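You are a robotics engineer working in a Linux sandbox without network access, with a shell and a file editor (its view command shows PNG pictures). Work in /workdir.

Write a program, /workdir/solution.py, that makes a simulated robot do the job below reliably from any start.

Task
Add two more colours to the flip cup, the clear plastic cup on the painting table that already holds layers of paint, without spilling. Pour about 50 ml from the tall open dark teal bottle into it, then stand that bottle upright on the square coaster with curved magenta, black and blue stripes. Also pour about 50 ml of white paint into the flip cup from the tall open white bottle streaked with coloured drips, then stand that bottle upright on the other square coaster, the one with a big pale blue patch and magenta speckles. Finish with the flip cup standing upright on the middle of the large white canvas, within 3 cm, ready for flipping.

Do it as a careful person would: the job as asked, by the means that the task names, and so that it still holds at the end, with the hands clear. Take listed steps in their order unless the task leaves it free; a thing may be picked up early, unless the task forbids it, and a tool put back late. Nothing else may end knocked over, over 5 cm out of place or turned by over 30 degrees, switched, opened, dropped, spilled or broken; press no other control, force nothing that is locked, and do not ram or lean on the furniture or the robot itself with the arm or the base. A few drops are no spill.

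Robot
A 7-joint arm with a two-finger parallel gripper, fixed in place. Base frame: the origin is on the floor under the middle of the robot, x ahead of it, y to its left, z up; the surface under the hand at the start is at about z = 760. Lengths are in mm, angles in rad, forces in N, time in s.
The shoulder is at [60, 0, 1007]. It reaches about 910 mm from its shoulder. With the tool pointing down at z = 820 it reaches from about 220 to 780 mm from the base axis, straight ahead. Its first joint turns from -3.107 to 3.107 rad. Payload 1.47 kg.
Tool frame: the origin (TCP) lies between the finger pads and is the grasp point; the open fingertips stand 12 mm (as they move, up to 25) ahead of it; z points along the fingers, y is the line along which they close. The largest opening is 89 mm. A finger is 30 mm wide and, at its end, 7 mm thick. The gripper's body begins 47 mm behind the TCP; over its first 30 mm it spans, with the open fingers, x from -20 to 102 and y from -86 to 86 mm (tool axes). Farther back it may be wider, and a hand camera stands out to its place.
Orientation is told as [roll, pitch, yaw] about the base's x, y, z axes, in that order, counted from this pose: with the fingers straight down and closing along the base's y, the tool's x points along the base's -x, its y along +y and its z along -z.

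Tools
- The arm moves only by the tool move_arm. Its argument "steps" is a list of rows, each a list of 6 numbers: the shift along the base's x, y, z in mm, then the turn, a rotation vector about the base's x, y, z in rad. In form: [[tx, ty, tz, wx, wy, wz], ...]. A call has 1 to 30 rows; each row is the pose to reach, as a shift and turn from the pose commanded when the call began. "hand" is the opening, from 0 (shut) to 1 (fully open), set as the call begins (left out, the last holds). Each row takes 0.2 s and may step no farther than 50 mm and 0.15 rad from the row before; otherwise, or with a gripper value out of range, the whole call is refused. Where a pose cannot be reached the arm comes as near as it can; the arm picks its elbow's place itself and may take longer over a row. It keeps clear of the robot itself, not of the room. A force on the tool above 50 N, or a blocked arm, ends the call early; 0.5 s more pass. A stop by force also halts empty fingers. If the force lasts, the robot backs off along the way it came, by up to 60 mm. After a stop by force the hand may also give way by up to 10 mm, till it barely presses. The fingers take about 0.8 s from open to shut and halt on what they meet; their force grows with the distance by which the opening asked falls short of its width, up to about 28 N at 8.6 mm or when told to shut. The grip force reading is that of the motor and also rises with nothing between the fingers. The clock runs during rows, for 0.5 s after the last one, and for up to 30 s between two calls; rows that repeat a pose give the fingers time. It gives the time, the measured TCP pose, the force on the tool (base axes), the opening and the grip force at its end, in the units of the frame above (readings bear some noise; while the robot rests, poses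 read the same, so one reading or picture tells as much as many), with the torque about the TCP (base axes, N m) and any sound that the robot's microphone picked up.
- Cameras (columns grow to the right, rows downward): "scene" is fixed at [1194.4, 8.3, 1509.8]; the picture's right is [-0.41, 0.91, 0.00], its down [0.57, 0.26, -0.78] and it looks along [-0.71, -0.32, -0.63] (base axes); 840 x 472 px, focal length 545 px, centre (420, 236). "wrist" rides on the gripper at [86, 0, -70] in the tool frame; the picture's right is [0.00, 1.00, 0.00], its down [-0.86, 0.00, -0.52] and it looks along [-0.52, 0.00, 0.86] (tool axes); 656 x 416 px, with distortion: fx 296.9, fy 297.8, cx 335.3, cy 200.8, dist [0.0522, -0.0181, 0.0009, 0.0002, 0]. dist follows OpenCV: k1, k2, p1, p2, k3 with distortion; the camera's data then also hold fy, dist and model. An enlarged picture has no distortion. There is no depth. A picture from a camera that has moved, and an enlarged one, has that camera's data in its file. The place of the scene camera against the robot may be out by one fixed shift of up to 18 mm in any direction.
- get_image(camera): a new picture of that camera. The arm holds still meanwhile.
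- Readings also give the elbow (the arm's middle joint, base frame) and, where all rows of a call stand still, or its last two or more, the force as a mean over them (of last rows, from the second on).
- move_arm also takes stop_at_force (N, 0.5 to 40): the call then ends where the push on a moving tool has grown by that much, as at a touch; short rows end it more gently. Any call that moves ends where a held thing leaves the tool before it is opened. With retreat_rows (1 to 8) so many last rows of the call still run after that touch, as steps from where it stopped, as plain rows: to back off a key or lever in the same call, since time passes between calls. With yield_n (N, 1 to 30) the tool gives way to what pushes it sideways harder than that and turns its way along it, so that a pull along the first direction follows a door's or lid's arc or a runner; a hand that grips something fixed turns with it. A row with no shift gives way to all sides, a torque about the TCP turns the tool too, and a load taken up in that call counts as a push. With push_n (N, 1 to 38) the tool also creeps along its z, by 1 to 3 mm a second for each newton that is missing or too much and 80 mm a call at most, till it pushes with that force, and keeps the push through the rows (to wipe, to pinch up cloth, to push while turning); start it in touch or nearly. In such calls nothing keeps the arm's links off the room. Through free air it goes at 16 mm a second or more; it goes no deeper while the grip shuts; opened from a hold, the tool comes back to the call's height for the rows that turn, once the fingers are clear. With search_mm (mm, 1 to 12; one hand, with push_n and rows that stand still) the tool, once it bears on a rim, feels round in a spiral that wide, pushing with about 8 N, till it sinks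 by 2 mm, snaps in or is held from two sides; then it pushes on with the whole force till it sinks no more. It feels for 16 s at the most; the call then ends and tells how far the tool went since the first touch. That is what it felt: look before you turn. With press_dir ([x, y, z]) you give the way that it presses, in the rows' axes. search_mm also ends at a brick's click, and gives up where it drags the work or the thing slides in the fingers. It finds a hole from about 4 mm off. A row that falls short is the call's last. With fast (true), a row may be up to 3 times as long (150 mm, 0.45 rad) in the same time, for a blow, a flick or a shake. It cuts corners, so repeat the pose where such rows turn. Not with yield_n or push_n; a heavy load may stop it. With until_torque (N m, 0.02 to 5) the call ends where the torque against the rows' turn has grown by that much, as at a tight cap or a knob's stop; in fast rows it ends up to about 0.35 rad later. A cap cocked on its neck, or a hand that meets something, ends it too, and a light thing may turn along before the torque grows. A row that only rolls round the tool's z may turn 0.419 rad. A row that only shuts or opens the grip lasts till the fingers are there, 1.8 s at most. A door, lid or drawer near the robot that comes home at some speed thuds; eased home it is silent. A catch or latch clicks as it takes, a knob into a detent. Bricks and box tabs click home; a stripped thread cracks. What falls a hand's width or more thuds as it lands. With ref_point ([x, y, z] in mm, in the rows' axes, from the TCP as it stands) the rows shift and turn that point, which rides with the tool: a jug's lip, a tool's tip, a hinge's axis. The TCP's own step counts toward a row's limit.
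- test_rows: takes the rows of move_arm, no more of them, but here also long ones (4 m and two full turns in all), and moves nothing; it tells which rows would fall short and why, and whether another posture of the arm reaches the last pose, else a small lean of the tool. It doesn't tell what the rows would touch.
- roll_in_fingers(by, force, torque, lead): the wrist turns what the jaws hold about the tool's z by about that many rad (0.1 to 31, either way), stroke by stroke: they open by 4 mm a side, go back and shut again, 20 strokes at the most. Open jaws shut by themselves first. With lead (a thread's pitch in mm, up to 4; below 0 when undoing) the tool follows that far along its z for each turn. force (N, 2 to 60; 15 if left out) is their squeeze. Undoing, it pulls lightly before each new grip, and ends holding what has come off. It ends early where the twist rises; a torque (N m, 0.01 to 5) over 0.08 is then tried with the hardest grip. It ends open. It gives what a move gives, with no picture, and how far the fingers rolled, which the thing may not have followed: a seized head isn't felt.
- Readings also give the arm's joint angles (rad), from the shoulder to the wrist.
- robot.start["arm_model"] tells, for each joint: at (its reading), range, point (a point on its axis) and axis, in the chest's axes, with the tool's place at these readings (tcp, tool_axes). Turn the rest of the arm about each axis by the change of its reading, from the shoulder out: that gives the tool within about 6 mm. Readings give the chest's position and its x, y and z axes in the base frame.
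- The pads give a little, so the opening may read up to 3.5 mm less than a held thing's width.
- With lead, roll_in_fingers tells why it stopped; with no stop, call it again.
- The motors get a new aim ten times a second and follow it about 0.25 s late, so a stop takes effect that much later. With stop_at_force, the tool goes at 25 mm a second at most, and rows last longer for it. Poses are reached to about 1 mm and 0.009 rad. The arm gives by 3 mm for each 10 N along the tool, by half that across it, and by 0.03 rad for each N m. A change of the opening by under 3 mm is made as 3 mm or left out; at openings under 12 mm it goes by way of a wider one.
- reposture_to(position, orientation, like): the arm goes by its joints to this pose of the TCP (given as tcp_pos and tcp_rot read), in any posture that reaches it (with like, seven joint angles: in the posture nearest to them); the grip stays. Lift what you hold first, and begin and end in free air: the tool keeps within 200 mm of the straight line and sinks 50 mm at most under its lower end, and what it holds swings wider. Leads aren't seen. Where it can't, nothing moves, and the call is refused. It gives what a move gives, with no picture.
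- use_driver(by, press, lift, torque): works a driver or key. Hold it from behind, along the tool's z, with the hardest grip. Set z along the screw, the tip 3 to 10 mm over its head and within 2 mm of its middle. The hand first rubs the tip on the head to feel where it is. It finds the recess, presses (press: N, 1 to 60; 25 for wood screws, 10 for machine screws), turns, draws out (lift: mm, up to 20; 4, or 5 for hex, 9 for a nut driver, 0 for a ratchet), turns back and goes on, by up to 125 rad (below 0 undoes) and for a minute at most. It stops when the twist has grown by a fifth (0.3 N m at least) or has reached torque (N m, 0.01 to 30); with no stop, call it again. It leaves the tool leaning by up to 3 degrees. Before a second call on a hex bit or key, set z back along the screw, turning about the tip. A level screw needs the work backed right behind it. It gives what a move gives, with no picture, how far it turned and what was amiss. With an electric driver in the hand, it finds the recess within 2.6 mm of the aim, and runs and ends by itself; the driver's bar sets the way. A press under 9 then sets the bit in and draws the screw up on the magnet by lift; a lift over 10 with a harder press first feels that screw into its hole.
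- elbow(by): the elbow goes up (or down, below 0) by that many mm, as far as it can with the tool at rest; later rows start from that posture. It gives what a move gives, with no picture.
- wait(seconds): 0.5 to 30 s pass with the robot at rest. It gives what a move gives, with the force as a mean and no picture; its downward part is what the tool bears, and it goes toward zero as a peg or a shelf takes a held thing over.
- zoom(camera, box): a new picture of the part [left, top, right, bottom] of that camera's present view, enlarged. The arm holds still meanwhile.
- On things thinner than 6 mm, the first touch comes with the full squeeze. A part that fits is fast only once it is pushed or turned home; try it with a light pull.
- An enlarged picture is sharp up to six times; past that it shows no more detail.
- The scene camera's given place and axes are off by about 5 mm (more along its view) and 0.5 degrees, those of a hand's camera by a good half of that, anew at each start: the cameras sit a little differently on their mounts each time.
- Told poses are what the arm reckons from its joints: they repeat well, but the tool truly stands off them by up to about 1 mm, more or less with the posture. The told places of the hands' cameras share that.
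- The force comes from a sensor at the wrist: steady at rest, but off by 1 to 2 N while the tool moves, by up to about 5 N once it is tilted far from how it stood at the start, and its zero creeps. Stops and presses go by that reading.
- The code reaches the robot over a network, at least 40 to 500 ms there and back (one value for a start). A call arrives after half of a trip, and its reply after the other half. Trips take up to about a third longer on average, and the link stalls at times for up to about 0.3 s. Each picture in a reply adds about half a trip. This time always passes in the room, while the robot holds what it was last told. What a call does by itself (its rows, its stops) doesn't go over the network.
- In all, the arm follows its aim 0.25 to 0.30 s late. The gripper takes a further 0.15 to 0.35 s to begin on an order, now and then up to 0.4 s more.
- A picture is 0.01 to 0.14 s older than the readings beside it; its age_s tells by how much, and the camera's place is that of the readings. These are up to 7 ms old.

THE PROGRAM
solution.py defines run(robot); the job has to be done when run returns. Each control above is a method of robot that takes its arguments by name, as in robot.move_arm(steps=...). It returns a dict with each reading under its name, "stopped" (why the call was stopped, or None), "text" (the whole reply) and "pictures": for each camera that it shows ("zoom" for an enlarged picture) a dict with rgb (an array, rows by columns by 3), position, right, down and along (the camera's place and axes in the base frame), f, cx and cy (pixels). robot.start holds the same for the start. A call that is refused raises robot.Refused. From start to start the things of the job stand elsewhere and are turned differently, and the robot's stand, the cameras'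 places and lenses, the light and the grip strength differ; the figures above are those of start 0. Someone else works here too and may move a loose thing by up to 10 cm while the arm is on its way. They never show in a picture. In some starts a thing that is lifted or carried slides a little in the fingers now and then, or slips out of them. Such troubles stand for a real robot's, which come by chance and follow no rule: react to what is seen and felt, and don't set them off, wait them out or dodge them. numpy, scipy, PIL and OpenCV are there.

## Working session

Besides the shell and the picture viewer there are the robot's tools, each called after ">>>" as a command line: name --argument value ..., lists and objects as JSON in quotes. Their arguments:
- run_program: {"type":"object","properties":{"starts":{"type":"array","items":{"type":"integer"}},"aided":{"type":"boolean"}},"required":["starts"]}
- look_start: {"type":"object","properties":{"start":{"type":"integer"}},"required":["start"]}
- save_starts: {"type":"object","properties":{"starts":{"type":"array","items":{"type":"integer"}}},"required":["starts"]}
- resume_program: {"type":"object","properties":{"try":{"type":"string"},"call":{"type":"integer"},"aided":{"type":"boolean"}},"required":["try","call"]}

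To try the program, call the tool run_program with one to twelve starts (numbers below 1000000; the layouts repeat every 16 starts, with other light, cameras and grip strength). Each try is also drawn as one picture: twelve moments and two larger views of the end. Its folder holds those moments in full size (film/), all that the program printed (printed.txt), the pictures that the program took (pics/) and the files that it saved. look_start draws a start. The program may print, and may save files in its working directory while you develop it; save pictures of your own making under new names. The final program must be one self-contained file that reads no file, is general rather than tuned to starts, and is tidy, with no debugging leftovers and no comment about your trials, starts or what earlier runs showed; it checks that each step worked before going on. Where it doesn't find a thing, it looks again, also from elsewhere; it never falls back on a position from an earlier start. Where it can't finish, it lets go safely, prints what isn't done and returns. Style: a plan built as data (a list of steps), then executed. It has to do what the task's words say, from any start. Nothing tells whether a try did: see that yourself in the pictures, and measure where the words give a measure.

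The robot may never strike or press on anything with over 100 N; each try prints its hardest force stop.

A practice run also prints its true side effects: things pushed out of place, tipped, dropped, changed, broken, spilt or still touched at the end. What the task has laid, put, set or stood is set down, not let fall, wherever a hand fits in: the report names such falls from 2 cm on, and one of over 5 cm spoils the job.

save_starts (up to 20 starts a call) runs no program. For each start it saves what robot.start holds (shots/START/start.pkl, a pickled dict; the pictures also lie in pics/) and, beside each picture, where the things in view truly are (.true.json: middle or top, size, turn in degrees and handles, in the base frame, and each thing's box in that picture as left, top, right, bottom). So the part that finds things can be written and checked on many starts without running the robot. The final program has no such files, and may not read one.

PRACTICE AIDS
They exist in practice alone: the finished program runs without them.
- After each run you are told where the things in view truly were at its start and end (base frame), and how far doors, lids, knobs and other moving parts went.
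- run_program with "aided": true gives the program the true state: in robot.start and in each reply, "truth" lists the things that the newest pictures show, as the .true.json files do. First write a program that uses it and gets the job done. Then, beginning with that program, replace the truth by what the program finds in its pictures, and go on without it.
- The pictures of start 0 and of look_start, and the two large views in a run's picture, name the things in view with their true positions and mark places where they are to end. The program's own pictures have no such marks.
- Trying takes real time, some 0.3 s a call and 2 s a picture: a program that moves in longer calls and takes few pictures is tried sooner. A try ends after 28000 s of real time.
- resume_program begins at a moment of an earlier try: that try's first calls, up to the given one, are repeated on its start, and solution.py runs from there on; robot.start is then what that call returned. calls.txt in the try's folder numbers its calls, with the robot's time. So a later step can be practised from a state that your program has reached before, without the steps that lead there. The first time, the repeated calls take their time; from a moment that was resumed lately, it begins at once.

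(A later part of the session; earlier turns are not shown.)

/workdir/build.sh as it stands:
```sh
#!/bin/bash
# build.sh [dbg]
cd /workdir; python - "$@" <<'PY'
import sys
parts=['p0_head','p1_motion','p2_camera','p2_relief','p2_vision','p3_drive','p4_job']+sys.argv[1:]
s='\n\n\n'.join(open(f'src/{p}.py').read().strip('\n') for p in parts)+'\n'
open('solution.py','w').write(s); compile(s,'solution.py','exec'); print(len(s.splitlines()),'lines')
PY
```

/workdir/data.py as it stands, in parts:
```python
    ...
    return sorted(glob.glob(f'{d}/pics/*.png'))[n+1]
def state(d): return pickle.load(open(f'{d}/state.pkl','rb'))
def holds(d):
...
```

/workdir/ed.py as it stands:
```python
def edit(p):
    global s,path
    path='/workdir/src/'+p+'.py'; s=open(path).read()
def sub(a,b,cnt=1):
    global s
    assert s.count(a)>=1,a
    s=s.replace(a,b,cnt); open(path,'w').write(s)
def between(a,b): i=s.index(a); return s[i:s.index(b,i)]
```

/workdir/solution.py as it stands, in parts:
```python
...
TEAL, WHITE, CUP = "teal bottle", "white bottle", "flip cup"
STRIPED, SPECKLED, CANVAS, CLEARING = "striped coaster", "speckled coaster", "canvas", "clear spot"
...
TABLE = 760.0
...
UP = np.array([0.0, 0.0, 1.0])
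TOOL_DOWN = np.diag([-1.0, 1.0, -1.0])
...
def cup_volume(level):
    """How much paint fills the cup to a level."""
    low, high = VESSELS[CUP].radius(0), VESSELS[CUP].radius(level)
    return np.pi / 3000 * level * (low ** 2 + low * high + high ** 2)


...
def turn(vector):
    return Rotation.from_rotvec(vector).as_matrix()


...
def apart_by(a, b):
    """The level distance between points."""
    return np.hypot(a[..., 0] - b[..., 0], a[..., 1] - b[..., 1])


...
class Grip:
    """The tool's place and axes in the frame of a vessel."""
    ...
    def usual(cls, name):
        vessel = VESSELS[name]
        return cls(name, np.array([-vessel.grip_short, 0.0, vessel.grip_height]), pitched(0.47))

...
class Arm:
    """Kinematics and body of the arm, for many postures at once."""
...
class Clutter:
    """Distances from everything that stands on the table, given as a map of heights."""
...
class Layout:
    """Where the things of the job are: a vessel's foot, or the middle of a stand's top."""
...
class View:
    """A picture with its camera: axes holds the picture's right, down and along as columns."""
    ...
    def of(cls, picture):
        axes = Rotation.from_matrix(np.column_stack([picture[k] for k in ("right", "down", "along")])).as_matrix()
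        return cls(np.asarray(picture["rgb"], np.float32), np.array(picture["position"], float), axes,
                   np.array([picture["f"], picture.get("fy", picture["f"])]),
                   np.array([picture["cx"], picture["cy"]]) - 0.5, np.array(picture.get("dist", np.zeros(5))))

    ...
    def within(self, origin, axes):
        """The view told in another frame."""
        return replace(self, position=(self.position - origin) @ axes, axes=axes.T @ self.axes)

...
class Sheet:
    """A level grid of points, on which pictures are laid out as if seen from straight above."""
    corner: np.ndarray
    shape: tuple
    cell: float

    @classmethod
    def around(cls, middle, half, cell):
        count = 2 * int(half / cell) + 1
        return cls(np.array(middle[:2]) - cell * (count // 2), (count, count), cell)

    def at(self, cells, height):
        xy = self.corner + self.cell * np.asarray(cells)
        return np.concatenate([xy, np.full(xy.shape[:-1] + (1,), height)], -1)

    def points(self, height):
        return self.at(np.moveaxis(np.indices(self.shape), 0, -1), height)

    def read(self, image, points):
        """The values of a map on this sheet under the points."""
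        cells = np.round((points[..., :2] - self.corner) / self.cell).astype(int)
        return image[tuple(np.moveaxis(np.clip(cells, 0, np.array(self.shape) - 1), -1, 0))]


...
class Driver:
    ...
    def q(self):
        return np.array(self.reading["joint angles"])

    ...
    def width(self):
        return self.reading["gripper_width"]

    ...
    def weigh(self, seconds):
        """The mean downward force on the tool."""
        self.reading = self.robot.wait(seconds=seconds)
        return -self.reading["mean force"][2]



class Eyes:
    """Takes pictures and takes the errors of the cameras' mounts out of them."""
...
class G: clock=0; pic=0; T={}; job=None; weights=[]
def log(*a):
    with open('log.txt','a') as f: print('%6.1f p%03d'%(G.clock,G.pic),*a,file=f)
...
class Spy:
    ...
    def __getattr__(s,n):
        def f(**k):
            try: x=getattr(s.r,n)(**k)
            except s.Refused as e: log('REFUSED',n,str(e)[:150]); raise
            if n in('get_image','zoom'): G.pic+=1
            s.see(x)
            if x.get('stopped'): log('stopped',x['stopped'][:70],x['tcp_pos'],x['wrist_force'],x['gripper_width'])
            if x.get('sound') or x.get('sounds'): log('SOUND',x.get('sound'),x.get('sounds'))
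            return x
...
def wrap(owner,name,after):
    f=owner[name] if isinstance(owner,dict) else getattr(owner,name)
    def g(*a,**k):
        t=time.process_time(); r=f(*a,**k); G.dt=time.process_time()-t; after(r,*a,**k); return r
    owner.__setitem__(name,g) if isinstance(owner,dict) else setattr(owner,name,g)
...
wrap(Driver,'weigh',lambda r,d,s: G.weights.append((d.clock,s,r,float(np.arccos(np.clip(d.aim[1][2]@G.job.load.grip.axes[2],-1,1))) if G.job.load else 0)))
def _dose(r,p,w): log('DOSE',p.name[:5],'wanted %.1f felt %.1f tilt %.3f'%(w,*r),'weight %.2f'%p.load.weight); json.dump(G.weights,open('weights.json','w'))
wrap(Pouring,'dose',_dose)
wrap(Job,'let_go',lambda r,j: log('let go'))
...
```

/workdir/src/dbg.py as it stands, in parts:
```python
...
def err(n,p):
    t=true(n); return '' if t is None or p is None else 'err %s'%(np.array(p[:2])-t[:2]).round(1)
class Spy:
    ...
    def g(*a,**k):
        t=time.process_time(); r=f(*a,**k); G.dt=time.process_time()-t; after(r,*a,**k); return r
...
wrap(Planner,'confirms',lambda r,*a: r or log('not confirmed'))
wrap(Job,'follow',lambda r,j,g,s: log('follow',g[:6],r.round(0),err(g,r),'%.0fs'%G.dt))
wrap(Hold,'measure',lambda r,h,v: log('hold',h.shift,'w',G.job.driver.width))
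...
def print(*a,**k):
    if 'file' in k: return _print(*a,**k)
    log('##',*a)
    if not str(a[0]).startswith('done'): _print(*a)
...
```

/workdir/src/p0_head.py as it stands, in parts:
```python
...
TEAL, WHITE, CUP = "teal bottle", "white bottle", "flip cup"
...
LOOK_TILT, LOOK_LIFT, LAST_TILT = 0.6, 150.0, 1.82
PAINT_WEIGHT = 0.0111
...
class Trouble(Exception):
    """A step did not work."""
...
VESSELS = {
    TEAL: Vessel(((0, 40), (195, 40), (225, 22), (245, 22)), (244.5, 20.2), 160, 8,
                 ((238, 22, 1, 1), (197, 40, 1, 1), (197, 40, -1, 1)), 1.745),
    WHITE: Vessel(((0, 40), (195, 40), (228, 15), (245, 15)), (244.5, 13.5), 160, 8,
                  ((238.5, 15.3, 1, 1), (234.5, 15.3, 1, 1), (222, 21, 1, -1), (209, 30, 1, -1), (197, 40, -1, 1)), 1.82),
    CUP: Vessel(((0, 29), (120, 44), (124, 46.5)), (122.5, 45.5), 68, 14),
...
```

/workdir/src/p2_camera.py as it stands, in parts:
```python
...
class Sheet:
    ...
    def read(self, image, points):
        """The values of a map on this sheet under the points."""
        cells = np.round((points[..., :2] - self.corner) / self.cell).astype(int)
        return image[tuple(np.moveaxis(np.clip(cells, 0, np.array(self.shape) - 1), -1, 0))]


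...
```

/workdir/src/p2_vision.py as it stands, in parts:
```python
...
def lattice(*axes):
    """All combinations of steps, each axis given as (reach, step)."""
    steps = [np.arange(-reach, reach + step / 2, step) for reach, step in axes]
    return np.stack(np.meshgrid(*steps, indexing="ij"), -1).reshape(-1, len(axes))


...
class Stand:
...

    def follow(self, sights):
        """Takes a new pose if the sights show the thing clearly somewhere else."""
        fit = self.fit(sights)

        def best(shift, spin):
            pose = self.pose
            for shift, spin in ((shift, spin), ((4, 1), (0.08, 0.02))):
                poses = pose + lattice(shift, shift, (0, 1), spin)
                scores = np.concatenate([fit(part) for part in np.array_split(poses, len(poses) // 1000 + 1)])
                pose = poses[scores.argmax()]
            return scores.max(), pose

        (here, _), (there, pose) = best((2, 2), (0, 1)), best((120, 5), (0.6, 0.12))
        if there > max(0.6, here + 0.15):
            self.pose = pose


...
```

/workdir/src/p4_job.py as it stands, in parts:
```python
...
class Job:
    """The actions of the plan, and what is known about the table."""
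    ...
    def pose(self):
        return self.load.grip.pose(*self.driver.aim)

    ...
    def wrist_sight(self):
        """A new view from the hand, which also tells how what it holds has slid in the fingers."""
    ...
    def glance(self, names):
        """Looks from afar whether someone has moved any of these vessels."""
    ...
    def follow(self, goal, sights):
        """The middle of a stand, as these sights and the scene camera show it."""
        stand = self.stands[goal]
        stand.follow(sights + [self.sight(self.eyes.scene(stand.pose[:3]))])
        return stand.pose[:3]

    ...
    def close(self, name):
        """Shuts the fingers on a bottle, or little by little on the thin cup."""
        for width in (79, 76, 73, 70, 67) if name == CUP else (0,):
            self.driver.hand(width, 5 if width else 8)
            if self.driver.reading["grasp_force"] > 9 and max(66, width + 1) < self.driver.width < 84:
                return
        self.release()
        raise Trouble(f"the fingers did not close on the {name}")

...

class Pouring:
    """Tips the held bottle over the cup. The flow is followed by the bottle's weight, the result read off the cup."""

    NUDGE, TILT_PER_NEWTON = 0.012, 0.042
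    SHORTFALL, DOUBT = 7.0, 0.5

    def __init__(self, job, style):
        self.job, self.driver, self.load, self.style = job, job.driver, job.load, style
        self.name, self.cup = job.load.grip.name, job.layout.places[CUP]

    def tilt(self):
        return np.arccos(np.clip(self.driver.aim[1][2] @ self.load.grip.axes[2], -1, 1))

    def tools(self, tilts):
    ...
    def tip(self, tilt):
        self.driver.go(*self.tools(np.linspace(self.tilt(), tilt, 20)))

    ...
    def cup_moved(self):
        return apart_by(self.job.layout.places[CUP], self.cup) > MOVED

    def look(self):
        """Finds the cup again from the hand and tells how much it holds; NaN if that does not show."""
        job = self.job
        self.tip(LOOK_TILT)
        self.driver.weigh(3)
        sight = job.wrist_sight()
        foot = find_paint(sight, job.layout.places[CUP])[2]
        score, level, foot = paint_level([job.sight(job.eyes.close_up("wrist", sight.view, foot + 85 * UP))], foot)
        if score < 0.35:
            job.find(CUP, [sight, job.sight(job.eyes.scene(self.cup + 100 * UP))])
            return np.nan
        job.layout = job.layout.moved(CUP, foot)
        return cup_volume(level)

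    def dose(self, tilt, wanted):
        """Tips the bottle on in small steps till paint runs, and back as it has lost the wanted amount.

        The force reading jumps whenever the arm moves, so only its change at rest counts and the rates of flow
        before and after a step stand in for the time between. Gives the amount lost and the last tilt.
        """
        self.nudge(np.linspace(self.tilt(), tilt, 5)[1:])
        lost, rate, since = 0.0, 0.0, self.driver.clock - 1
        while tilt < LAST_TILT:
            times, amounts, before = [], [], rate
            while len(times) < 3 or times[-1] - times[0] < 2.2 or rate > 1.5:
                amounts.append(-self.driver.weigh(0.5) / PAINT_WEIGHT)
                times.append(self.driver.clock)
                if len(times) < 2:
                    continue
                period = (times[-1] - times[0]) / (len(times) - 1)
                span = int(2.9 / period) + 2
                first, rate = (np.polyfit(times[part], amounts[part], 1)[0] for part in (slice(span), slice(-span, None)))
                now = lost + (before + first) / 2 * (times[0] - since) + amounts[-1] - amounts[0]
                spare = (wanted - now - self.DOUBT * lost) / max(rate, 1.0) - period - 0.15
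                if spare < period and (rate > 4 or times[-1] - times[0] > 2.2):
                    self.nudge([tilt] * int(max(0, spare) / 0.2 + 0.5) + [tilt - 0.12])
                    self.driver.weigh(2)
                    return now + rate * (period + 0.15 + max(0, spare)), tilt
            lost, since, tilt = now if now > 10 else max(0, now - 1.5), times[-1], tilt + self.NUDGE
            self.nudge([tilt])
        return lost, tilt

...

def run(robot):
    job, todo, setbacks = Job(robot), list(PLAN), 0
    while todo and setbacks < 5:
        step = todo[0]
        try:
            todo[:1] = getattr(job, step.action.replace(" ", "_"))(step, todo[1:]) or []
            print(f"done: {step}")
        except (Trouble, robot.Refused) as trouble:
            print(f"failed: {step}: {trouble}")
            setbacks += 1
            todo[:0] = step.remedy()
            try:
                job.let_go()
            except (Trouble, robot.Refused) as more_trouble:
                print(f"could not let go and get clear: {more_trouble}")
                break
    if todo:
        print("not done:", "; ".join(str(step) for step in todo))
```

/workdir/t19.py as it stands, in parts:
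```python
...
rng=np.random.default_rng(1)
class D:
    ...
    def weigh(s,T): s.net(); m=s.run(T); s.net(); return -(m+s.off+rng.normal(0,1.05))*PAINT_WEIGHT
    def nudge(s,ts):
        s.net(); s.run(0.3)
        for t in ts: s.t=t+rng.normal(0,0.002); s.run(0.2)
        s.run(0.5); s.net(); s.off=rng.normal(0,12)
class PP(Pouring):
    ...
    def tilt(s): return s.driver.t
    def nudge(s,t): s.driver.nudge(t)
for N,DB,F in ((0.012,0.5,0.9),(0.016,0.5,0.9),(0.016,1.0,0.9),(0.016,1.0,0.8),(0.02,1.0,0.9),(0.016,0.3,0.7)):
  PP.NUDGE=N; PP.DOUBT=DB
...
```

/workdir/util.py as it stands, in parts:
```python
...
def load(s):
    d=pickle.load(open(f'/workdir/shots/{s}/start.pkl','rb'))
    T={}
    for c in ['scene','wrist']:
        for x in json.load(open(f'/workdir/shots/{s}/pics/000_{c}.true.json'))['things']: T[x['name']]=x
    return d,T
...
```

```bash
cd /workdir && python - <<'E'
exec(open('ed.py').read())
edit('p4_job')
sub(between('    def dose(self, tilt, wanted):','def run(robot):'),'''    def cut_off(self, seconds):
        """Stays at the pouring tilt for so long, then tips back to stop the flow."""
        self.nudge([self.angle] * int(max(0, seconds) / 0.2 + 0.5) + [self.angle - self.BACK])
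        self.driver.weigh(2)

    def dose(self, wanted, rough):
        """Tips the bottle on in small steps till paint runs, and back as it has lost the wanted amount; gives that loss.

        The force reading jumps whenever the arm moves, so only its change at rest counts, and the rates of flow
        before and after a step stand in for the time between. That is unsure for a slow flow, so a rough dose ends early.
        """
        if wanted < 3.5 * self.rate:
            self.cut_off(0.2 + wanted / self.rate)
            return wanted
        self.nudge(np.linspace(self.tilt(), self.angle, 4)[1:])
        lost, since = 0.0, self.driver.clock - 0.6
        while self.angle < LAST_TILT:
            times, amounts, before = [], [], self.rate
            while len(times) < 3 or times[-1] - times[0] < 2.2 or self.rate > 1.2:
                period = -self.driver.clock
                amounts.append(-self.driver.weigh(0.5) / PAINT_WEIGHT)
                times.append(self.driver.clock)
                period += times[-1]
                span = int(4 / period) + 2
                first, self.rate = (trend(times[part], amounts[part], before) for part in (slice(span), slice(-span, None)))
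                now = lost + (before + first) / 2 * (times[0] - since) + amounts[-1] - amounts[0]
                spare = (wanted - now - rough * 70 / max(self.rate, 4)) / max(self.rate, 1) - period - 0.15
                if spare < period:
                    self.cut_off(spare)
                    return now + self.rate * (period + 0.15 + max(0, spare))
            lost, since = now if now > 8 else max(0, now - 1), times[-1]
            self.angle += self.NUDGE
            self.nudge([self.angle])
        return lost

    def run(self, amount):
        """Pours what is still to be poured and brings the bottle upright; tells whether the cup stayed for it."""
        poured = self.job.poured
        try:
            held = self.look()
            for attempt in range(5):
                if poured[self.name] > amount - self.SHORTFALL:
                    return True
                if self.cup_moved():
                    return False
                self.cup = self.job.layout.places[CUP]
                self.tip(self.angle - self.BACK)
                self.job.wrist_sight()
                self.job.glance([CUP])
                if self.cup_moved():
                    return False
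                felt = self.dose(amount - poured[self.name], rough=not attempt)
                poured[self.name] += felt
                before, held = held, self.look()
                if np.isfinite(held - before):
                    poured[self.name] += held - before - felt
                self.angle = min(LAST_TILT - self.NUDGE, self.angle + (amount - poured[self.name]) / 2000)
            if poured[self.name] > amount - 2 * self.SHORTFALL:
                return True
            raise Trouble(f"only {poured[self.name]:.0f} ml came out of the {self.name}")
        finally:
            self.tip(0.0)


''')
sub("""    NUDGE, TILT_PER_NEWTON = 0.012, 0.042
    SHORTFALL, DOUBT = 7.0, 0.5
""","""    NUDGE, BACK, TILT_PER_NEWTON = 0.015, 0.12, 0.042
    SHORTFALL = 7.0
""")
sub("""        self.name, self.cup = job.load.grip.name, job.layout.places[CUP]
""","""        self.name, self.cup = job.load.grip.name, job.layout.places[CUP]
        self.angle, self.rate = VESSELS[self.name].brim_tilt - self.TILT_PER_NEWTON * self.load.weight - 0.08, 0.0
""")
sub("class Pouring:",'''def trend(times, values, expected):
    """The slope of a few noisy readings, drawn toward the expected one where they span little time."""
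    spread = np.subtract(times, np.mean(times))
    return (spread @ values + 0.2 * expected) / (spread @ spread + 0.2)


class Pouring:''')
s=open('t19.py').read()
s=s[:s.index('for N,DB,F')]+'''
for N in (0.012,0.015,0.02):
  PP.NUDGE=N
  for S,k,E in ((2500,0.004,0),(1500,0.013,0),(1200,0.04,0),(700,0.03,0),(1200,0.018,80),(1200,0.03,30)):
    one,fin,n,T=[],[],[],[]
    for i in range(200):
        d=D(S,k,1.5,rng.uniform(0.04,0.5),E); p=PP(d); p.angle=1.5-rng.uniform(0.02,0.09); p.rate=0; c=0; got=0
        while got<43 and c<5:
            d.t=p.angle-0.12; f=p.dose(50-got,not c); got=d.out+rng.normal(0,1.5); c+=1; p.angle+=(50-got)/2000
            if c==1: one.append(d.out)
        fin.append(d.out); n.append(c); T.append(d.clock)
    print(N,S,k,E,'first %.1f+-%.1f final %.1f+-%.1f min %.0f max %.0f doses %.2f T %.0f'%(np.mean(one),np.std(one),np.mean(fin),np.std(fin),min(fin),max(fin),np.mean(n),np.mean(T)))
'''
open('t19.py','w').write(s)
E
python t19.py
```

```text
0.012 2500 0.004 0 first 34.9+-5.3 final 49.5+-3.6 min 40 max 63 doses 1.99 T 70
0.012 1500 0.013 0 first 36.7+-6.6 final 50.0+-4.9 min 41 max 73 doses 1.91 T 71
0.012 1200 0.04 0 first 39.9+-7.9 final 50.0+-5.7 min 40 max 73 doses 1.73 T 69
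0.012 700 0.03 0 first 39.0+-10.3 final 51.1+-6.2 min 42 max 72 doses 1.72 T 84
0.012 1200 0.018 80 first 44.8+-3.5 final 45.4+-3.6 min 38 max 60 doses 2.02 T 74
0.012 1200 0.03 30 first 37.6+-6.8 final 52.0+-5.5 min 41 max 65 doses 2.02 T 74
0.015 2500 0.004 0 first 35.3+-5.3 final 49.3+-3.8 min 41 max 65 doses 1.97 T 61
0.015 1500 0.013 0 first 36.7+-6.4 final 49.9+-4.3 min 41 max 62 doses 1.90 T 62
0.015 1200 0.04 0 first 40.2+-7.6 final 50.2+-5.6 min 41 max 76 doses 1.68 T 60
0.015 700 0.03 0 first 39.2+-8.7 final 50.9+-5.9 min 42 max 73 doses 1.80 T 73
0.015 1200 0.018 80 first 45.5+-3.9 final 46.2+-3.9 min 38 max 58 doses 1.88 T 62
0.015 1200 0.03 30 first 37.3+-6.4 final 51.5+-6.1 min 41 max 65 doses 2.14 T 63
0.02 2500 0.004 0 first 35.0+-5.5 final 49.0+-4.2 min 41 max 71 doses 1.94 T 52
0.02 1500 0.013 0 first 37.2+-6.5 final 49.6+-4.4 min 40 max 64 doses 1.84 T 52
0.02 1200 0.04 0 first 42.1+-7.6 final 49.8+-5.6 min 41 max 67 doses 1.60 T 49
0.02 700 0.03 0 first 38.5+-6.8 final 50.0+-5.1 min 42 max 69 doses 1.77 T 62
0.02 1200 0.018 80 first 47.2+-4.3 final 47.3+-4.2 min 38 max 60 doses 1.48 T 49
0.02 1200 0.03 30 first 39.4+-6.5 final 51.6+-6.5 min 39 max 69 doses 2.05 T 53
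```

```bash
cd /workdir && sed -i 's/NUDGE, BACK, TILT_PER_NEWTON = 0.015/NUDGE, BACK, TILT_PER_NEWTON = 0.016/' src/p4_job.py && python - <<'E'
exec(open('ed.py').read())
edit('dbg')
sub(between("def _dose(","wrap(Pouring,'dose'"),"""def _dose(r,p,w,rough): log('DOSE',p.name[:5],'wanted %.1f felt %.1f tilt %.3f rate %.1f'%(w,r,p.angle,p.rate),'weight %.2f'%p.load.weight); json.dump(G.weights,open('weights.json','w'))
""")
E
ls shots | head -30; cat > mock.py <<'E'
import sys,os,pickle,glob,time
os.makedirs('/tmp/mock',exist_ok=True)
src=open('/workdir/solution.py').read(); exec(compile(src,'solution.py','exec'))
d=sys.argv[1]; st=pickle.load(open('/workdir/'+d+'/state.pkl','rb')); n=int(d.split('start')[1])%16
start=pickle.load(open(f'/workdir/shots/{n}/start.pkl','rb')); os.chdir('/tmp/mock'); open('log.txt','w')
rng=np.random.default_rng(0)
class R:
    class Refused(Exception): pass
    def __init__(s):
        s.start=start; s.arm=Arm(start); s.q=np.array(start['joint angles']); s.p=np.array(start['tcp_pos']); s.a=Rotation.from_euler('xyz',start['tcp_rot']).as_matrix()@TOOL_DOWN
        s.mount=View.of(start['pictures']['wrist']).within(s.p,s.a); s.clock=0; s.w=89; s.places=dict(st[4]); s.held=None; s.out={TEAL:0,WHITE:0,CUP:0}
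    def tick(s,T):
        s.clock+=T
        if s.held in (TEAL,WHITE):
            t=np.arccos((s.a@Grip.usual(s.held).axes.T)[2,2])
            for _ in range(10): s.out[s.held]+=0.013*max(0,1500*(t-(1.55 if s.held==TEAL else 1.65))-s.out[s.held])**1.5*T/10
    def rd(s,stopped=None):
        f=[0,0,-(4.5-s.out[s.held]*PAINT_WEIGHT) if s.held else 0]
        return {'clock':s.clock,'tcp_pos':list(s.p),'tcp_rot':list(Rotation.from_matrix(s.a@TOOL_DOWN).as_euler('xyz')),'joint angles':list(s.q),'gripper_width':s.w,'grasp_force':12 if s.held else 0,'stopped':stopped,'mean force':f,'wrist_force':f}
    def move_arm(s,steps,hand=None,stop_at_force=None):
        steps=np.array(steps); assert 1<=len(steps)<=30; dd=np.diff(np.vstack([np.zeros(6),steps]),axis=0); assert np.linalg.norm(dd[:,:3],axis=1).max()<=50 and np.linalg.norm(dd[:,3:],axis=1).max()<=0.15,dd
        if hand is not None:
            if hand<0.85 and not s.held: s.held=min(s.places,key=lambda n:apart_by(s.places[n],s.p)); s.w=75
            elif hand>0.95:
                if s.held: s.places[s.held]=Grip.usual(s.held).pose(s.p,s.a)[:3]
                s.held=None; s.w=89
        p,a=s.p,s.a; s.tick(0.3)
        for r in steps:
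            s.p,s.a=p+r[:3],turn(r[3:])@a; q,ok=s.arm.follow(s.q[None],s.p[None],s.a[None],4); s.q=q[0]; s.tick(0.2)
            if not ok[0]: print('unreached',s.p)
            if stop_at_force:
                foot=Grip.usual(s.held).pose(s.p,s.a)[:3]; top=max([TABLE]+[v['pose'][2] for v in st[5].values() if apart_by(v['pose'],foot)<50])
                if foot[2]<top: s.p=s.p+(top-foot[2])*UP; return s.rd('force')
        s.tick(0.8); return s.rd()
    def reposture_to(s,position,orientation,like): s.q=np.array(like); s.p=np.array(position); s.a=Rotation.from_euler('xyz',orientation).as_matrix()@TOOL_DOWN; s.tick(3); return s.rd()
    def wait(s,seconds): s.tick(seconds+0.6); return s.rd()
    def pic(s,c):
        p=dict(start['pictures'][c])
        if c=='wrist': ax=s.a@s.mount.axes; p.update(position=s.p+s.a@s.mount.position,right=ax[:,0],down=ax[:,1],along=ax[:,2])
        return p
    def get_image(s,camera): return {'pictures':{camera:s.pic(camera)}}
    def zoom(s,camera,box): return {'pictures':{'zoom':s.pic(camera)}}
r=R()
def cal(s,v): s.errors,s.past_fingers=st[0],st[1]; return v
Eyes.calibrate=cal
Survey=lambda *a:None
def learn(j,_):
    j.layout=Layout(Clutter(st[2],st[3]),dict(r.places)); j.clearings=np.array([[400,y,760.] for y in range(-300,300,30)])
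    for n,v in st[5].items(): o=object.__new__(Canvas if n==CANVAS else Coaster); vars(o).update(v); j.stands[n]=o
    return []
Job.learn=learn
find_again=lambda name,s,l,m:(0.6,r.places[name].copy())
paint_level=lambda s,f:(0.6,optimize.brentq(lambda h:cup_volume(h)-205-r.out[TEAL]-r.out[WHITE],0,200),r.places[CUP].copy())
find_paint=paint_level
if 'G' in globals(): wrap(globals(),'paint_level',lambda r,*a: setattr(G,'level',r))
if len(sys.argv)>2: exec(sys.argv[2])
run(r); print(r.out,r.places,r.clock)
E
./build.sh dbg; time python mock.py runs/012_start35; cut -c1-160 /tmp/mock/log.txt
```

```text
0
1
10
11
12
13
14
15
2
3
4
5
6
7
8
9
1779 lines
failed: stand white bottle -> speckled coaster: no clear way was found for the white bottle
failed: stand white bottle -> speckled coaster: no clear way was found for the white bottle
failed: stand white bottle -> speckled coaster: no clear way was found for the white bottle
failed: stand white bottle -> speckled coaster: no clear way was found for the white bottle
failed: stand white bottle -> speckled coaster: no clear way was found for the white bottle
not done: survey; make room; pick white bottle; stand white bottle -> speckled coaster; pick flip cup; stand flip cup -> canvas; inspect teal bottle -> striped coaster; inspect white bottle -> speckled coaster; inspect flip cup -> canvas
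poured {'teal ': 50, 'white': 50} clock 963.5000000000235
{'teal bottle': np.float64(50.223244599966385), 'white bottle': np.float64(49.94556019525333), 'flip cup': 0} {'teal bottle': array([ 37.61, 587.34, 767.  ]), 'white bottle': array([231.11, 328.59, 760.  ]), 'flip cup': array([234.41, 539.34, 760.  ])} 963.5000000000235
  82.2 p024 ## done: survey
  82.2 p024 make room [] False
  82.2 p024 ## done: make room
  82.2 p027 plan ['pick', 'pour', 'stand'] teal  cost 9.2 e1500 6s [ -3.81  -1.5  275.    45.  ]
 105.0 p031 closed 75 12 [0, 0, -4.5]
 108.9 p032 picked weight 4.50
 108.9 p032 ## done: pick teal bottle
 108.9 p033 hold [-0.  0.] w 75
 108.9 p035 plan ['pour', 'stand'] teal  cost 8.1 e1500 7s [ -3.77  -1.55 275.    45.  ]
 121.9 p036 hold [-0.  0.] w 75
 121.9 p037 LEVEL teal  205.0 score 0.60 cup [234.41 539.34 760.  ]
 125.6 p038 hold [-0.  0.] w 75
 183.8 p039 DOSE teal  wanted 50.0 felt 32.5 tilt 1.588 rate 1.5 weight 4.50
 191.3 p040 hold [-0.  0.] w 75
 191.3 p041 LEVEL teal  242.2 score 0.60 cup [234.41 539.34 760.  ]
 195.2 p042 hold [-0.  0.] w 75
 209.1 p043 DOSE teal  wanted 12.8 felt 12.8 tilt 1.594 rate 1.1 weight 4.50
 216.6 p044 hold [-0.  0.] w 75
 216.6 p045 LEVEL teal  255.2 score 0.60 cup [234.41 539.34 760.  ]
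 219.9 p045 ## done: pour 50 ml from teal bottle -> flip cup
 219.9 p046 hold [-0.  0.] w 75
 219.9 p049 follow stripe [ 38. 587. 767.]  2s
 219.9 p049 plan ['stand'] teal  cost 1.5 e1500 2s 
 224.0 p050 hold [-0.  0.] w 75
 224.0 p051 follow stripe [ 38. 587. 767.]  2s
 225.9 p052 hold [-0.  0.] w 75
 225.9 p053 follow stripe [ 38. 587. 767.]  2s
 230.3 p053 stopped force [np.float64(45.60429384311837), np.float64(586.9800966348339), np.float64(927.0000000000001)] [0, 0, np.float64(-3.942521984940373)] 7
 230.8 p053 stopped force [np.float64(45.60429384311837), np.float64(586.9800966348339), np.float64(927.0000000000001)] [0, 0, np.float64(-3.942521984940373)] 7
 230.8 p053 lowered [ 37.61 587.34 767.     3.1    0.     0.  ]
 238.1 p056 follow stripe [ 38. 587. 767.]  3s
 238.1 p056 ## done: stand teal bottle -> striped coaster
 241.0 p059 plan ['pick', 'pour', 'stand'] white cost 7.9 e1500 5s [  2.6   -1.47 275.    45.  ]
 260.8 p063 closed 75 12 [0, 0, -4.5]
 264.7 p064 picked weight 4.50
 264.7 p064 ## done: pick white bottle
 264.7 p065 hold [-0.  0.] w 75
 264.7 p067 plan ['pour', 'stand'] white cost 7.5 e1500 6s [  2.43  -1.53 275.    45.  ]
 276.1 p068 hold [-0.  0.] w 75
 276.1 p069 LEVEL white 255.2 score 0.60 cup [234.41 539.34 760.  ]
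 280.0 p070 hold [-0.  0.] w 75
 337.9 p071 DOSE white wanted 50.0 felt 32.5 tilt 1.695 rate 2.2 weight 4.50
 345.8 p072 hold [-0.  0.] w 75
 345.8 p073 LEVEL white 293.5 score 0.60 cup [234.41 539.34 760.  ]
 350.1 p074 hold [-0.  0.] w 75
 359.4 p075 DOSE white wanted 11.8 felt 11.8 tilt 1.701 rate 2.1 weight 4.50
 367.3 p076 hold [-0.  0.] w 75
 367.3 p077 LEVEL white 305.2 score 0.60 cup [234.41 539.34 760.  ]
 370.6 p077 ## done: pour 50 ml from white bottle -> flip cup
 370.6 p078 hold [-0.  0.] w 75
 370.6 p081 follow speckl [200. 691. 767.]  2s
 370.6 p081 plan ['stand'] white cost 1.7 e1500 2s 
 374.1 p082 hold [-0.  0.] w 75
 374.1 p083 follow speckl [200. 691. 767.]  2s
 376.8 p084 hold [-0.  0.] w 75
 376.8 p085 follow speckl [308. 625. 767.]  2s
 376.8 p086 hold [-0.  0.] w 75
 376.8 p089 follow speckl [308. 625. 767.]  2s
 376.8 p089 ## failed: stand white bottle -> speckled coaster: no clear way was found for the white bottle
 376.8 p089 plan ['stand'] white cost 4.8 e1500 1s 
 389.1 p089 stopped force [np.float64(238.2469613705826), np.float64(324.9712588043827), np.float64(920.0000000000002)] [0, 0, np.float64(-3.945604281832688)] 7
 389.6 p089 stopped force [np.float64(238.2469613705826), np.float64(324.9712588043827), np.float64(920.0000000000002)] [0, 0, np.float64(-3.945604281832688)] 7
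 389.6 p089 lowered [231.11 328.59 760.     2.67   0.    -0.  ]
 400.0 p089 let go
 482.2 p113 ## done: survey
 482.2 p113 make room [] False
 482.2 p113 ## done: make room
 482.2 p116 plan ['pick', 'stand'] white cost 4.8 e1500 2s 
 505.0 p120 closed 75 12 [0, 0, np.float64(-3.945604281832688)]
 508.9 p121 picked weight 3.95
 508.9 p121 ## done: pick white bottle
 508.9 p122 hold [-0.  0.] w 75
 508.9 p125 follow speckl [200. 691. 767.]  3s
 508.9 p125 plan ['stand'] white cost 4.3 e1500 2s 
 515.2 p126 hold [-0.  0.] w 75
 515.2 p127 follow speckl [200. 691. 767.]  4s
 518.7 p128 hold [-0.  0.] w 75
 518.7 p129 follow speckl [307. 629. 767.]  3s
 518.7 p130 hold [-0.  0.] w 75
 518.7 p133 follow speckl [307. 629. 767.]  3s
 518.7 p133 ## failed: stand white bottle -> speckled coaster: no clear way was found for the white bottle
 518.7 p133 plan ['stand'] white cost 4.7 e1500 1s 
 527.7 p133 stopped force [np.float64(237.60035525434245), np.float64(323.90995504626517), np.float64(920.0)] [0, 0, np.float64(-3.945604281832688)] 75
 528.2 p133 stopped force [np.float64(237.60035525434245), np.float64(323.90995504626517), np.float64(920.0)] [0, 0, np.float64(-3.945604281832688)] 75
 528.2 p133 lowered [231.11 328.59 760.     2.52  -0.     0.  ]
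 538.6 p133 let go
 620.8 p157 ## done: survey
 620.8 p157 make room [] False
 620.8 p157 ## done: make room
 620.8 p160 plan ['pick', 'stand'] white cost 4.9 e1500 2s 
 643.6 p164 closed 75 12 [0, 0, np.float64(-3.945604281832688)]
 647.5 p165 picked weight 3.95
 647.5 p165 ## done: pick white bottle
 647.5 p166 hold [-0.  0.] w 75
 647.5 p169 follow speckl [200. 691. 767.]  3s
 647.5 p169 plan ['stand'] white cost 4.4 e1500 1s 
 653.8 p170 hold [-0.  0.] w 75
 653.8 p171 follow speckl [200. 691. 767.]  2s
 656.5 p172 hold [-0.  0.] w 75
 656.5 p173 follow speckl [307. 627. 767.]  3s
 656.5 p174 hold [-0.  0.] w 75
 656.5 p177 follow speckl [307. 627. 767.]  3s
 656.5 p177 ## failed: stand white bottle -> speckled coaster: no clear way was found for the white bottle
 656.5 p177 plan ['stand'] white cost 4.7 e1500 2s 
 668.8 p177 stopped force [np.float64(238.28304235325837), np.float64(325.04328308610565), np.float64(920.0)] [0, 0, np.float64(-3.945604281832688)] 75
 669.3 p177 stopped force [np.float64(238.28304235325837), np.float64(325.04328308610565), np.float64(920.0)] [0, 0, np.float64(-3.945604281832688)] 75
 669.3 p177 lowered [231.11 328.59 760.     2.68   0.    -0.  ]
 679.7 p177 let go
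 761.9 p201 ## done: survey
 761.9 p201 make room [] False
 761.9 p201 ## done: make room
 761.9 p204 plan ['pick', 'stand'] white cost 4.9 e1500 2s 
 784.7 p208 closed 75 12 [0, 0, np.float64(-3.945604281832688)]
 788.6 p209 picked weight 3.95
 788.6 p209 ## done: pick white bottle
 788.6 p210 hold [-0.  0.] w 75
 788.6 p213 follow speckl [200. 691. 767.]  3s
 788.6 p213 plan ['stand'] white cost 4.4 e1500 2s 
 794.9 p214 hold [-0.  0.] w 75
 794.9 p215 follow speckl [200. 691. 767.]  3s
 798.4 p216 hold [-0.  0.] w 75
 798.4 p217 follow speckl [308. 625. 767.]  3s
 798.4 p218 hold [-0.  0.] w 75
 798.4 p221 follow speckl [308. 625. 767.]  3s
 798.4 p221 ## failed: stand white bottle -> speckled coaster: no clear way was found for the white bottle
 798.4 p221 plan ['stand'] white cost 4.8 e1500 2s 
 810.7 p221 stopped force [np.float64(238.46474111971085), np.float64(325.4371102107657), np.float64(920.0)] [0, 0, np.float64(-3.945604281832688)] 75
 811.2 p221 stopped force [np.float64(238.46474111971085), np.float64(325.4371102107657), np.float64(920.0000000000001)] [0, 0, np.float64(-3.945604281832688)] 
 811.2 p221 lowered [231.11 328.59 760.     2.74  -0.    -0.  ]
 821.6 p221 let go
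 903.8 p245 ## done: survey
 903.8 p245 make room [] False
 903.8 p245 ## done: make room
 903.8 p248 plan ['pick', 'stand'] white cost 4.8 e1500 2s 
 926.6 p252 closed 75 12 [0, 0, np.float64(-3.945604281832688)]
 930.5 p253 picked weight 3.95
 930.5 p253 ## done: pick white bottle
 930.5 p254 hold [-0.  0.] w 75
 930.5 p257 follow speckl [200. 691. 767.]  2s
 930.5 p257 plan ['stand'] white cost 4.3 e1500 1s 
 936.8 p258 hold [-0.  0.] w 75
 936.8 p259 follow speckl [200. 691. 767.]  3s
 940.3 p260 hold [-0.  0.] w 75
 940.3 p261 follow speckl [308. 625. 767.]  3s
 940.3 p262 hold [-0.  0.] w 75
 940.3 p265 follow speckl [308. 625. 767.]  3s
 940.3 p265 ## failed: stand white bottle -> speckled coaster: no clear way was found for the white bottle
 940.3 p265 plan ['stand'] white cost 4.8 e1500 1s 
 952.6 p265 stopped force [np.float64(237.44409360809303), np.float64(323.70063725893584), np.float64(920.0)] [0, 0, np.float64(-3.945604281832688)] 75
 953.1 p265 stopped force [np.float64(237.44409360809303), np.float64(323.70063725893584), np.float64(920.0)] [0, 0, np.float64(-3.945604281832688)] 75
 953.1 p265 lowered [231.11 328.59 760.     2.48  -0.     0.  ]
 963.5 p265 let go
 963.5 p265 ## not done: survey; make room; pick white bottle; stand white bottle -> speckled coaster; pick flip cup; stand flip cup -> canvas; inspect teal bot
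 963.5 p265 ## {'teal bottle': np.float64(50.223244599966385), 'white bottle': np.float64(49.94556019525333), 'flip cup': 0} {'teal bottle': array([ 37.61, 587./workdir/mock.py:15: RuntimeWarning: invalid value encountered in arccos
  t=np.arccos((s.a@Grip.usual(s.held).axes.T)[2,2])

real	3m7.332s
user	3m0.426s
sys	0m7.182s
```

```bash
cd /workdir && python - <<'E'
exec(open('ed.py').read())
edit('p2_vision')
sub("""    def follow(self, sights):
        \"\"\"Takes a new pose if the sights show the thing clearly somewhere else.\"\"\"
        fit = self.fit(sights)

        def best(shift, spin):
            pose = self.pose
            for shift, spin in ((shift, spin), ((4, 1), (0.08, 0.02))):
                poses = pose + lattice(shift, shift, (0, 1), spin)
                scores = np.concatenate([fit(part) for part in np.array_split(poses, len(poses) // 1000 + 1)])
                pose = poses[scores.argmax()]
            return scores.max(), pose

        (here, _), (there, pose) = best((2, 2), (0, 1)), best((120, 5), (0.6, 0.12))
""","""    def search(self, fit, shift, spin):
        \"\"\"The best score and pose within a shift and a turn, each given as (reach, step).\"\"\"
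        pose = self.pose
        for shift, spin in ((shift, spin), ((4, 1), (0.08, 0.02))):
            poses = pose + lattice(shift, shift, (0, 1), spin)
            scores = np.concatenate([fit(part) for part in np.array_split(poses, len(poses) // 1000 + 1)])
            pose = poses[scores.argmax()]
        return scores.max(), pose

    def follow(self, sights):
        \"\"\"Takes a new pose if the sights show the thing clearly somewhere else.\"\"\"
        fit = self.fit(sights)
        (here, _), (there, pose) = self.search(fit, (2, 2), (0, 1)), self.search(fit, (120, 5), (0.6, 0.12))
""")
edit('dbg')
sub("wrap(Job,'follow',lambda r,j,g,s: log('follow',g[:6],r.round(0),err(g,r),'%.0fs'%G.dt))","""G.found=[]
wrap(Stand,'search',lambda r,s,*a: G.found.append('%.2f %s'%(r[0],(r[1]-s.pose)[[0,1,3]])))
wrap(Job,'follow',lambda r,j,g,s: log('follow',g[:6],r.round(0),err(g,r),'%.0fs'%G.dt,*G.found[-2:]))""")
E
./build.sh dbg; time python mock.py runs/012_start35 "Coaster.follow=lambda s,x:None; c=Planner.cramping; K=[9]; Planner.cramping=lambda *a: K.pop() if K else c(*a)"; grep -E '##|follow can|make|let go' /tmp/mock/log.txt | cut -c1-160
```

```text
1781 lines
poured {'teal ': 50, 'white': 50} clock 533.2999999999968
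{'teal bottle': np.float64(50.22324459996562), 'white bottle': np.float64(49.94556019525338), 'flip cup': 0} {'teal bottle': array([ 37.61, 587.34, 767.  ]), 'white bottle': array([200.36, 690.84, 767.  ]), 'flip cup': array([545.42, 500.23, 838.98])} 533.2999999999968
  82.2 p024 ## done: survey
  82.2 p024 make room ['pick flip cup', 'stand flip cup -> clear spot'] [ 165.59 -269.34]
  82.2 p024 ## done: make room
 117.8 p033 ## done: pick flip cup
 143.7 p044 ## done: stand flip cup -> clear spot
 179.5 p052 ## done: pick teal bottle
 290.5 p065 ## done: pour 50 ml from teal bottle -> flip cup
 311.1 p076 ## done: stand teal bottle -> striped coaster
 337.7 p084 ## done: pick white bottle
 443.6 p097 ## done: pour 50 ml from white bottle -> flip cup
 463.4 p108 ## done: stand white bottle -> speckled coaster
 495.9 p117 ## done: pick flip cup
 495.9 p121 follow canvas [545. 500. 839.]  2s 0.60 [ 6.   -3.    0.02] 0.74 [19. -3.  0.]
 500.6 p123 follow canvas [545. 500. 839.]  2s 0.45 [ 6. -5.  0.] 0.55 [19.   -2.    0.02]
 502.7 p125 follow canvas [545. 500. 839.]  2s 0.50 [ 6. -6.  0.] 0.60 [16.  3.  0.]
 515.1 p128 follow canvas [545. 500. 839.]  2s 0.28 [ 6. -6.  0.] 0.34 [14.   -6.    0.02]
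 515.1 p128 ## done: stand flip cup -> canvas
 523.1 p131 ## done: inspect teal bottle -> striped coaster
 528.2 p134 ## done: inspect white bottle -> speckled coaster
 533.3 p137 follow canvas [545. 500. 839.]  2s 0.22 [ 0.   -5.   -0.04] 0.28 [ 29. -10.   0.]
 533.3 p137 ## done: inspect flip cup -> canvas
 533.3 p137 ## {'teal bottle': np.float64(50.22324459996562), 'white bottle': np.float64(49.94556019525338), 'flip cup': 0} {'teal bottle': array([ 37.61, 587.3/workdir/mock.py:15: RuntimeWarning: invalid value encountered in arccos
  t=np.arccos((s.a@Grip.usual(s.held).axes.T)[2,2])

real	1m8.952s
user	1m4.356s
sys	0m4.895s
```

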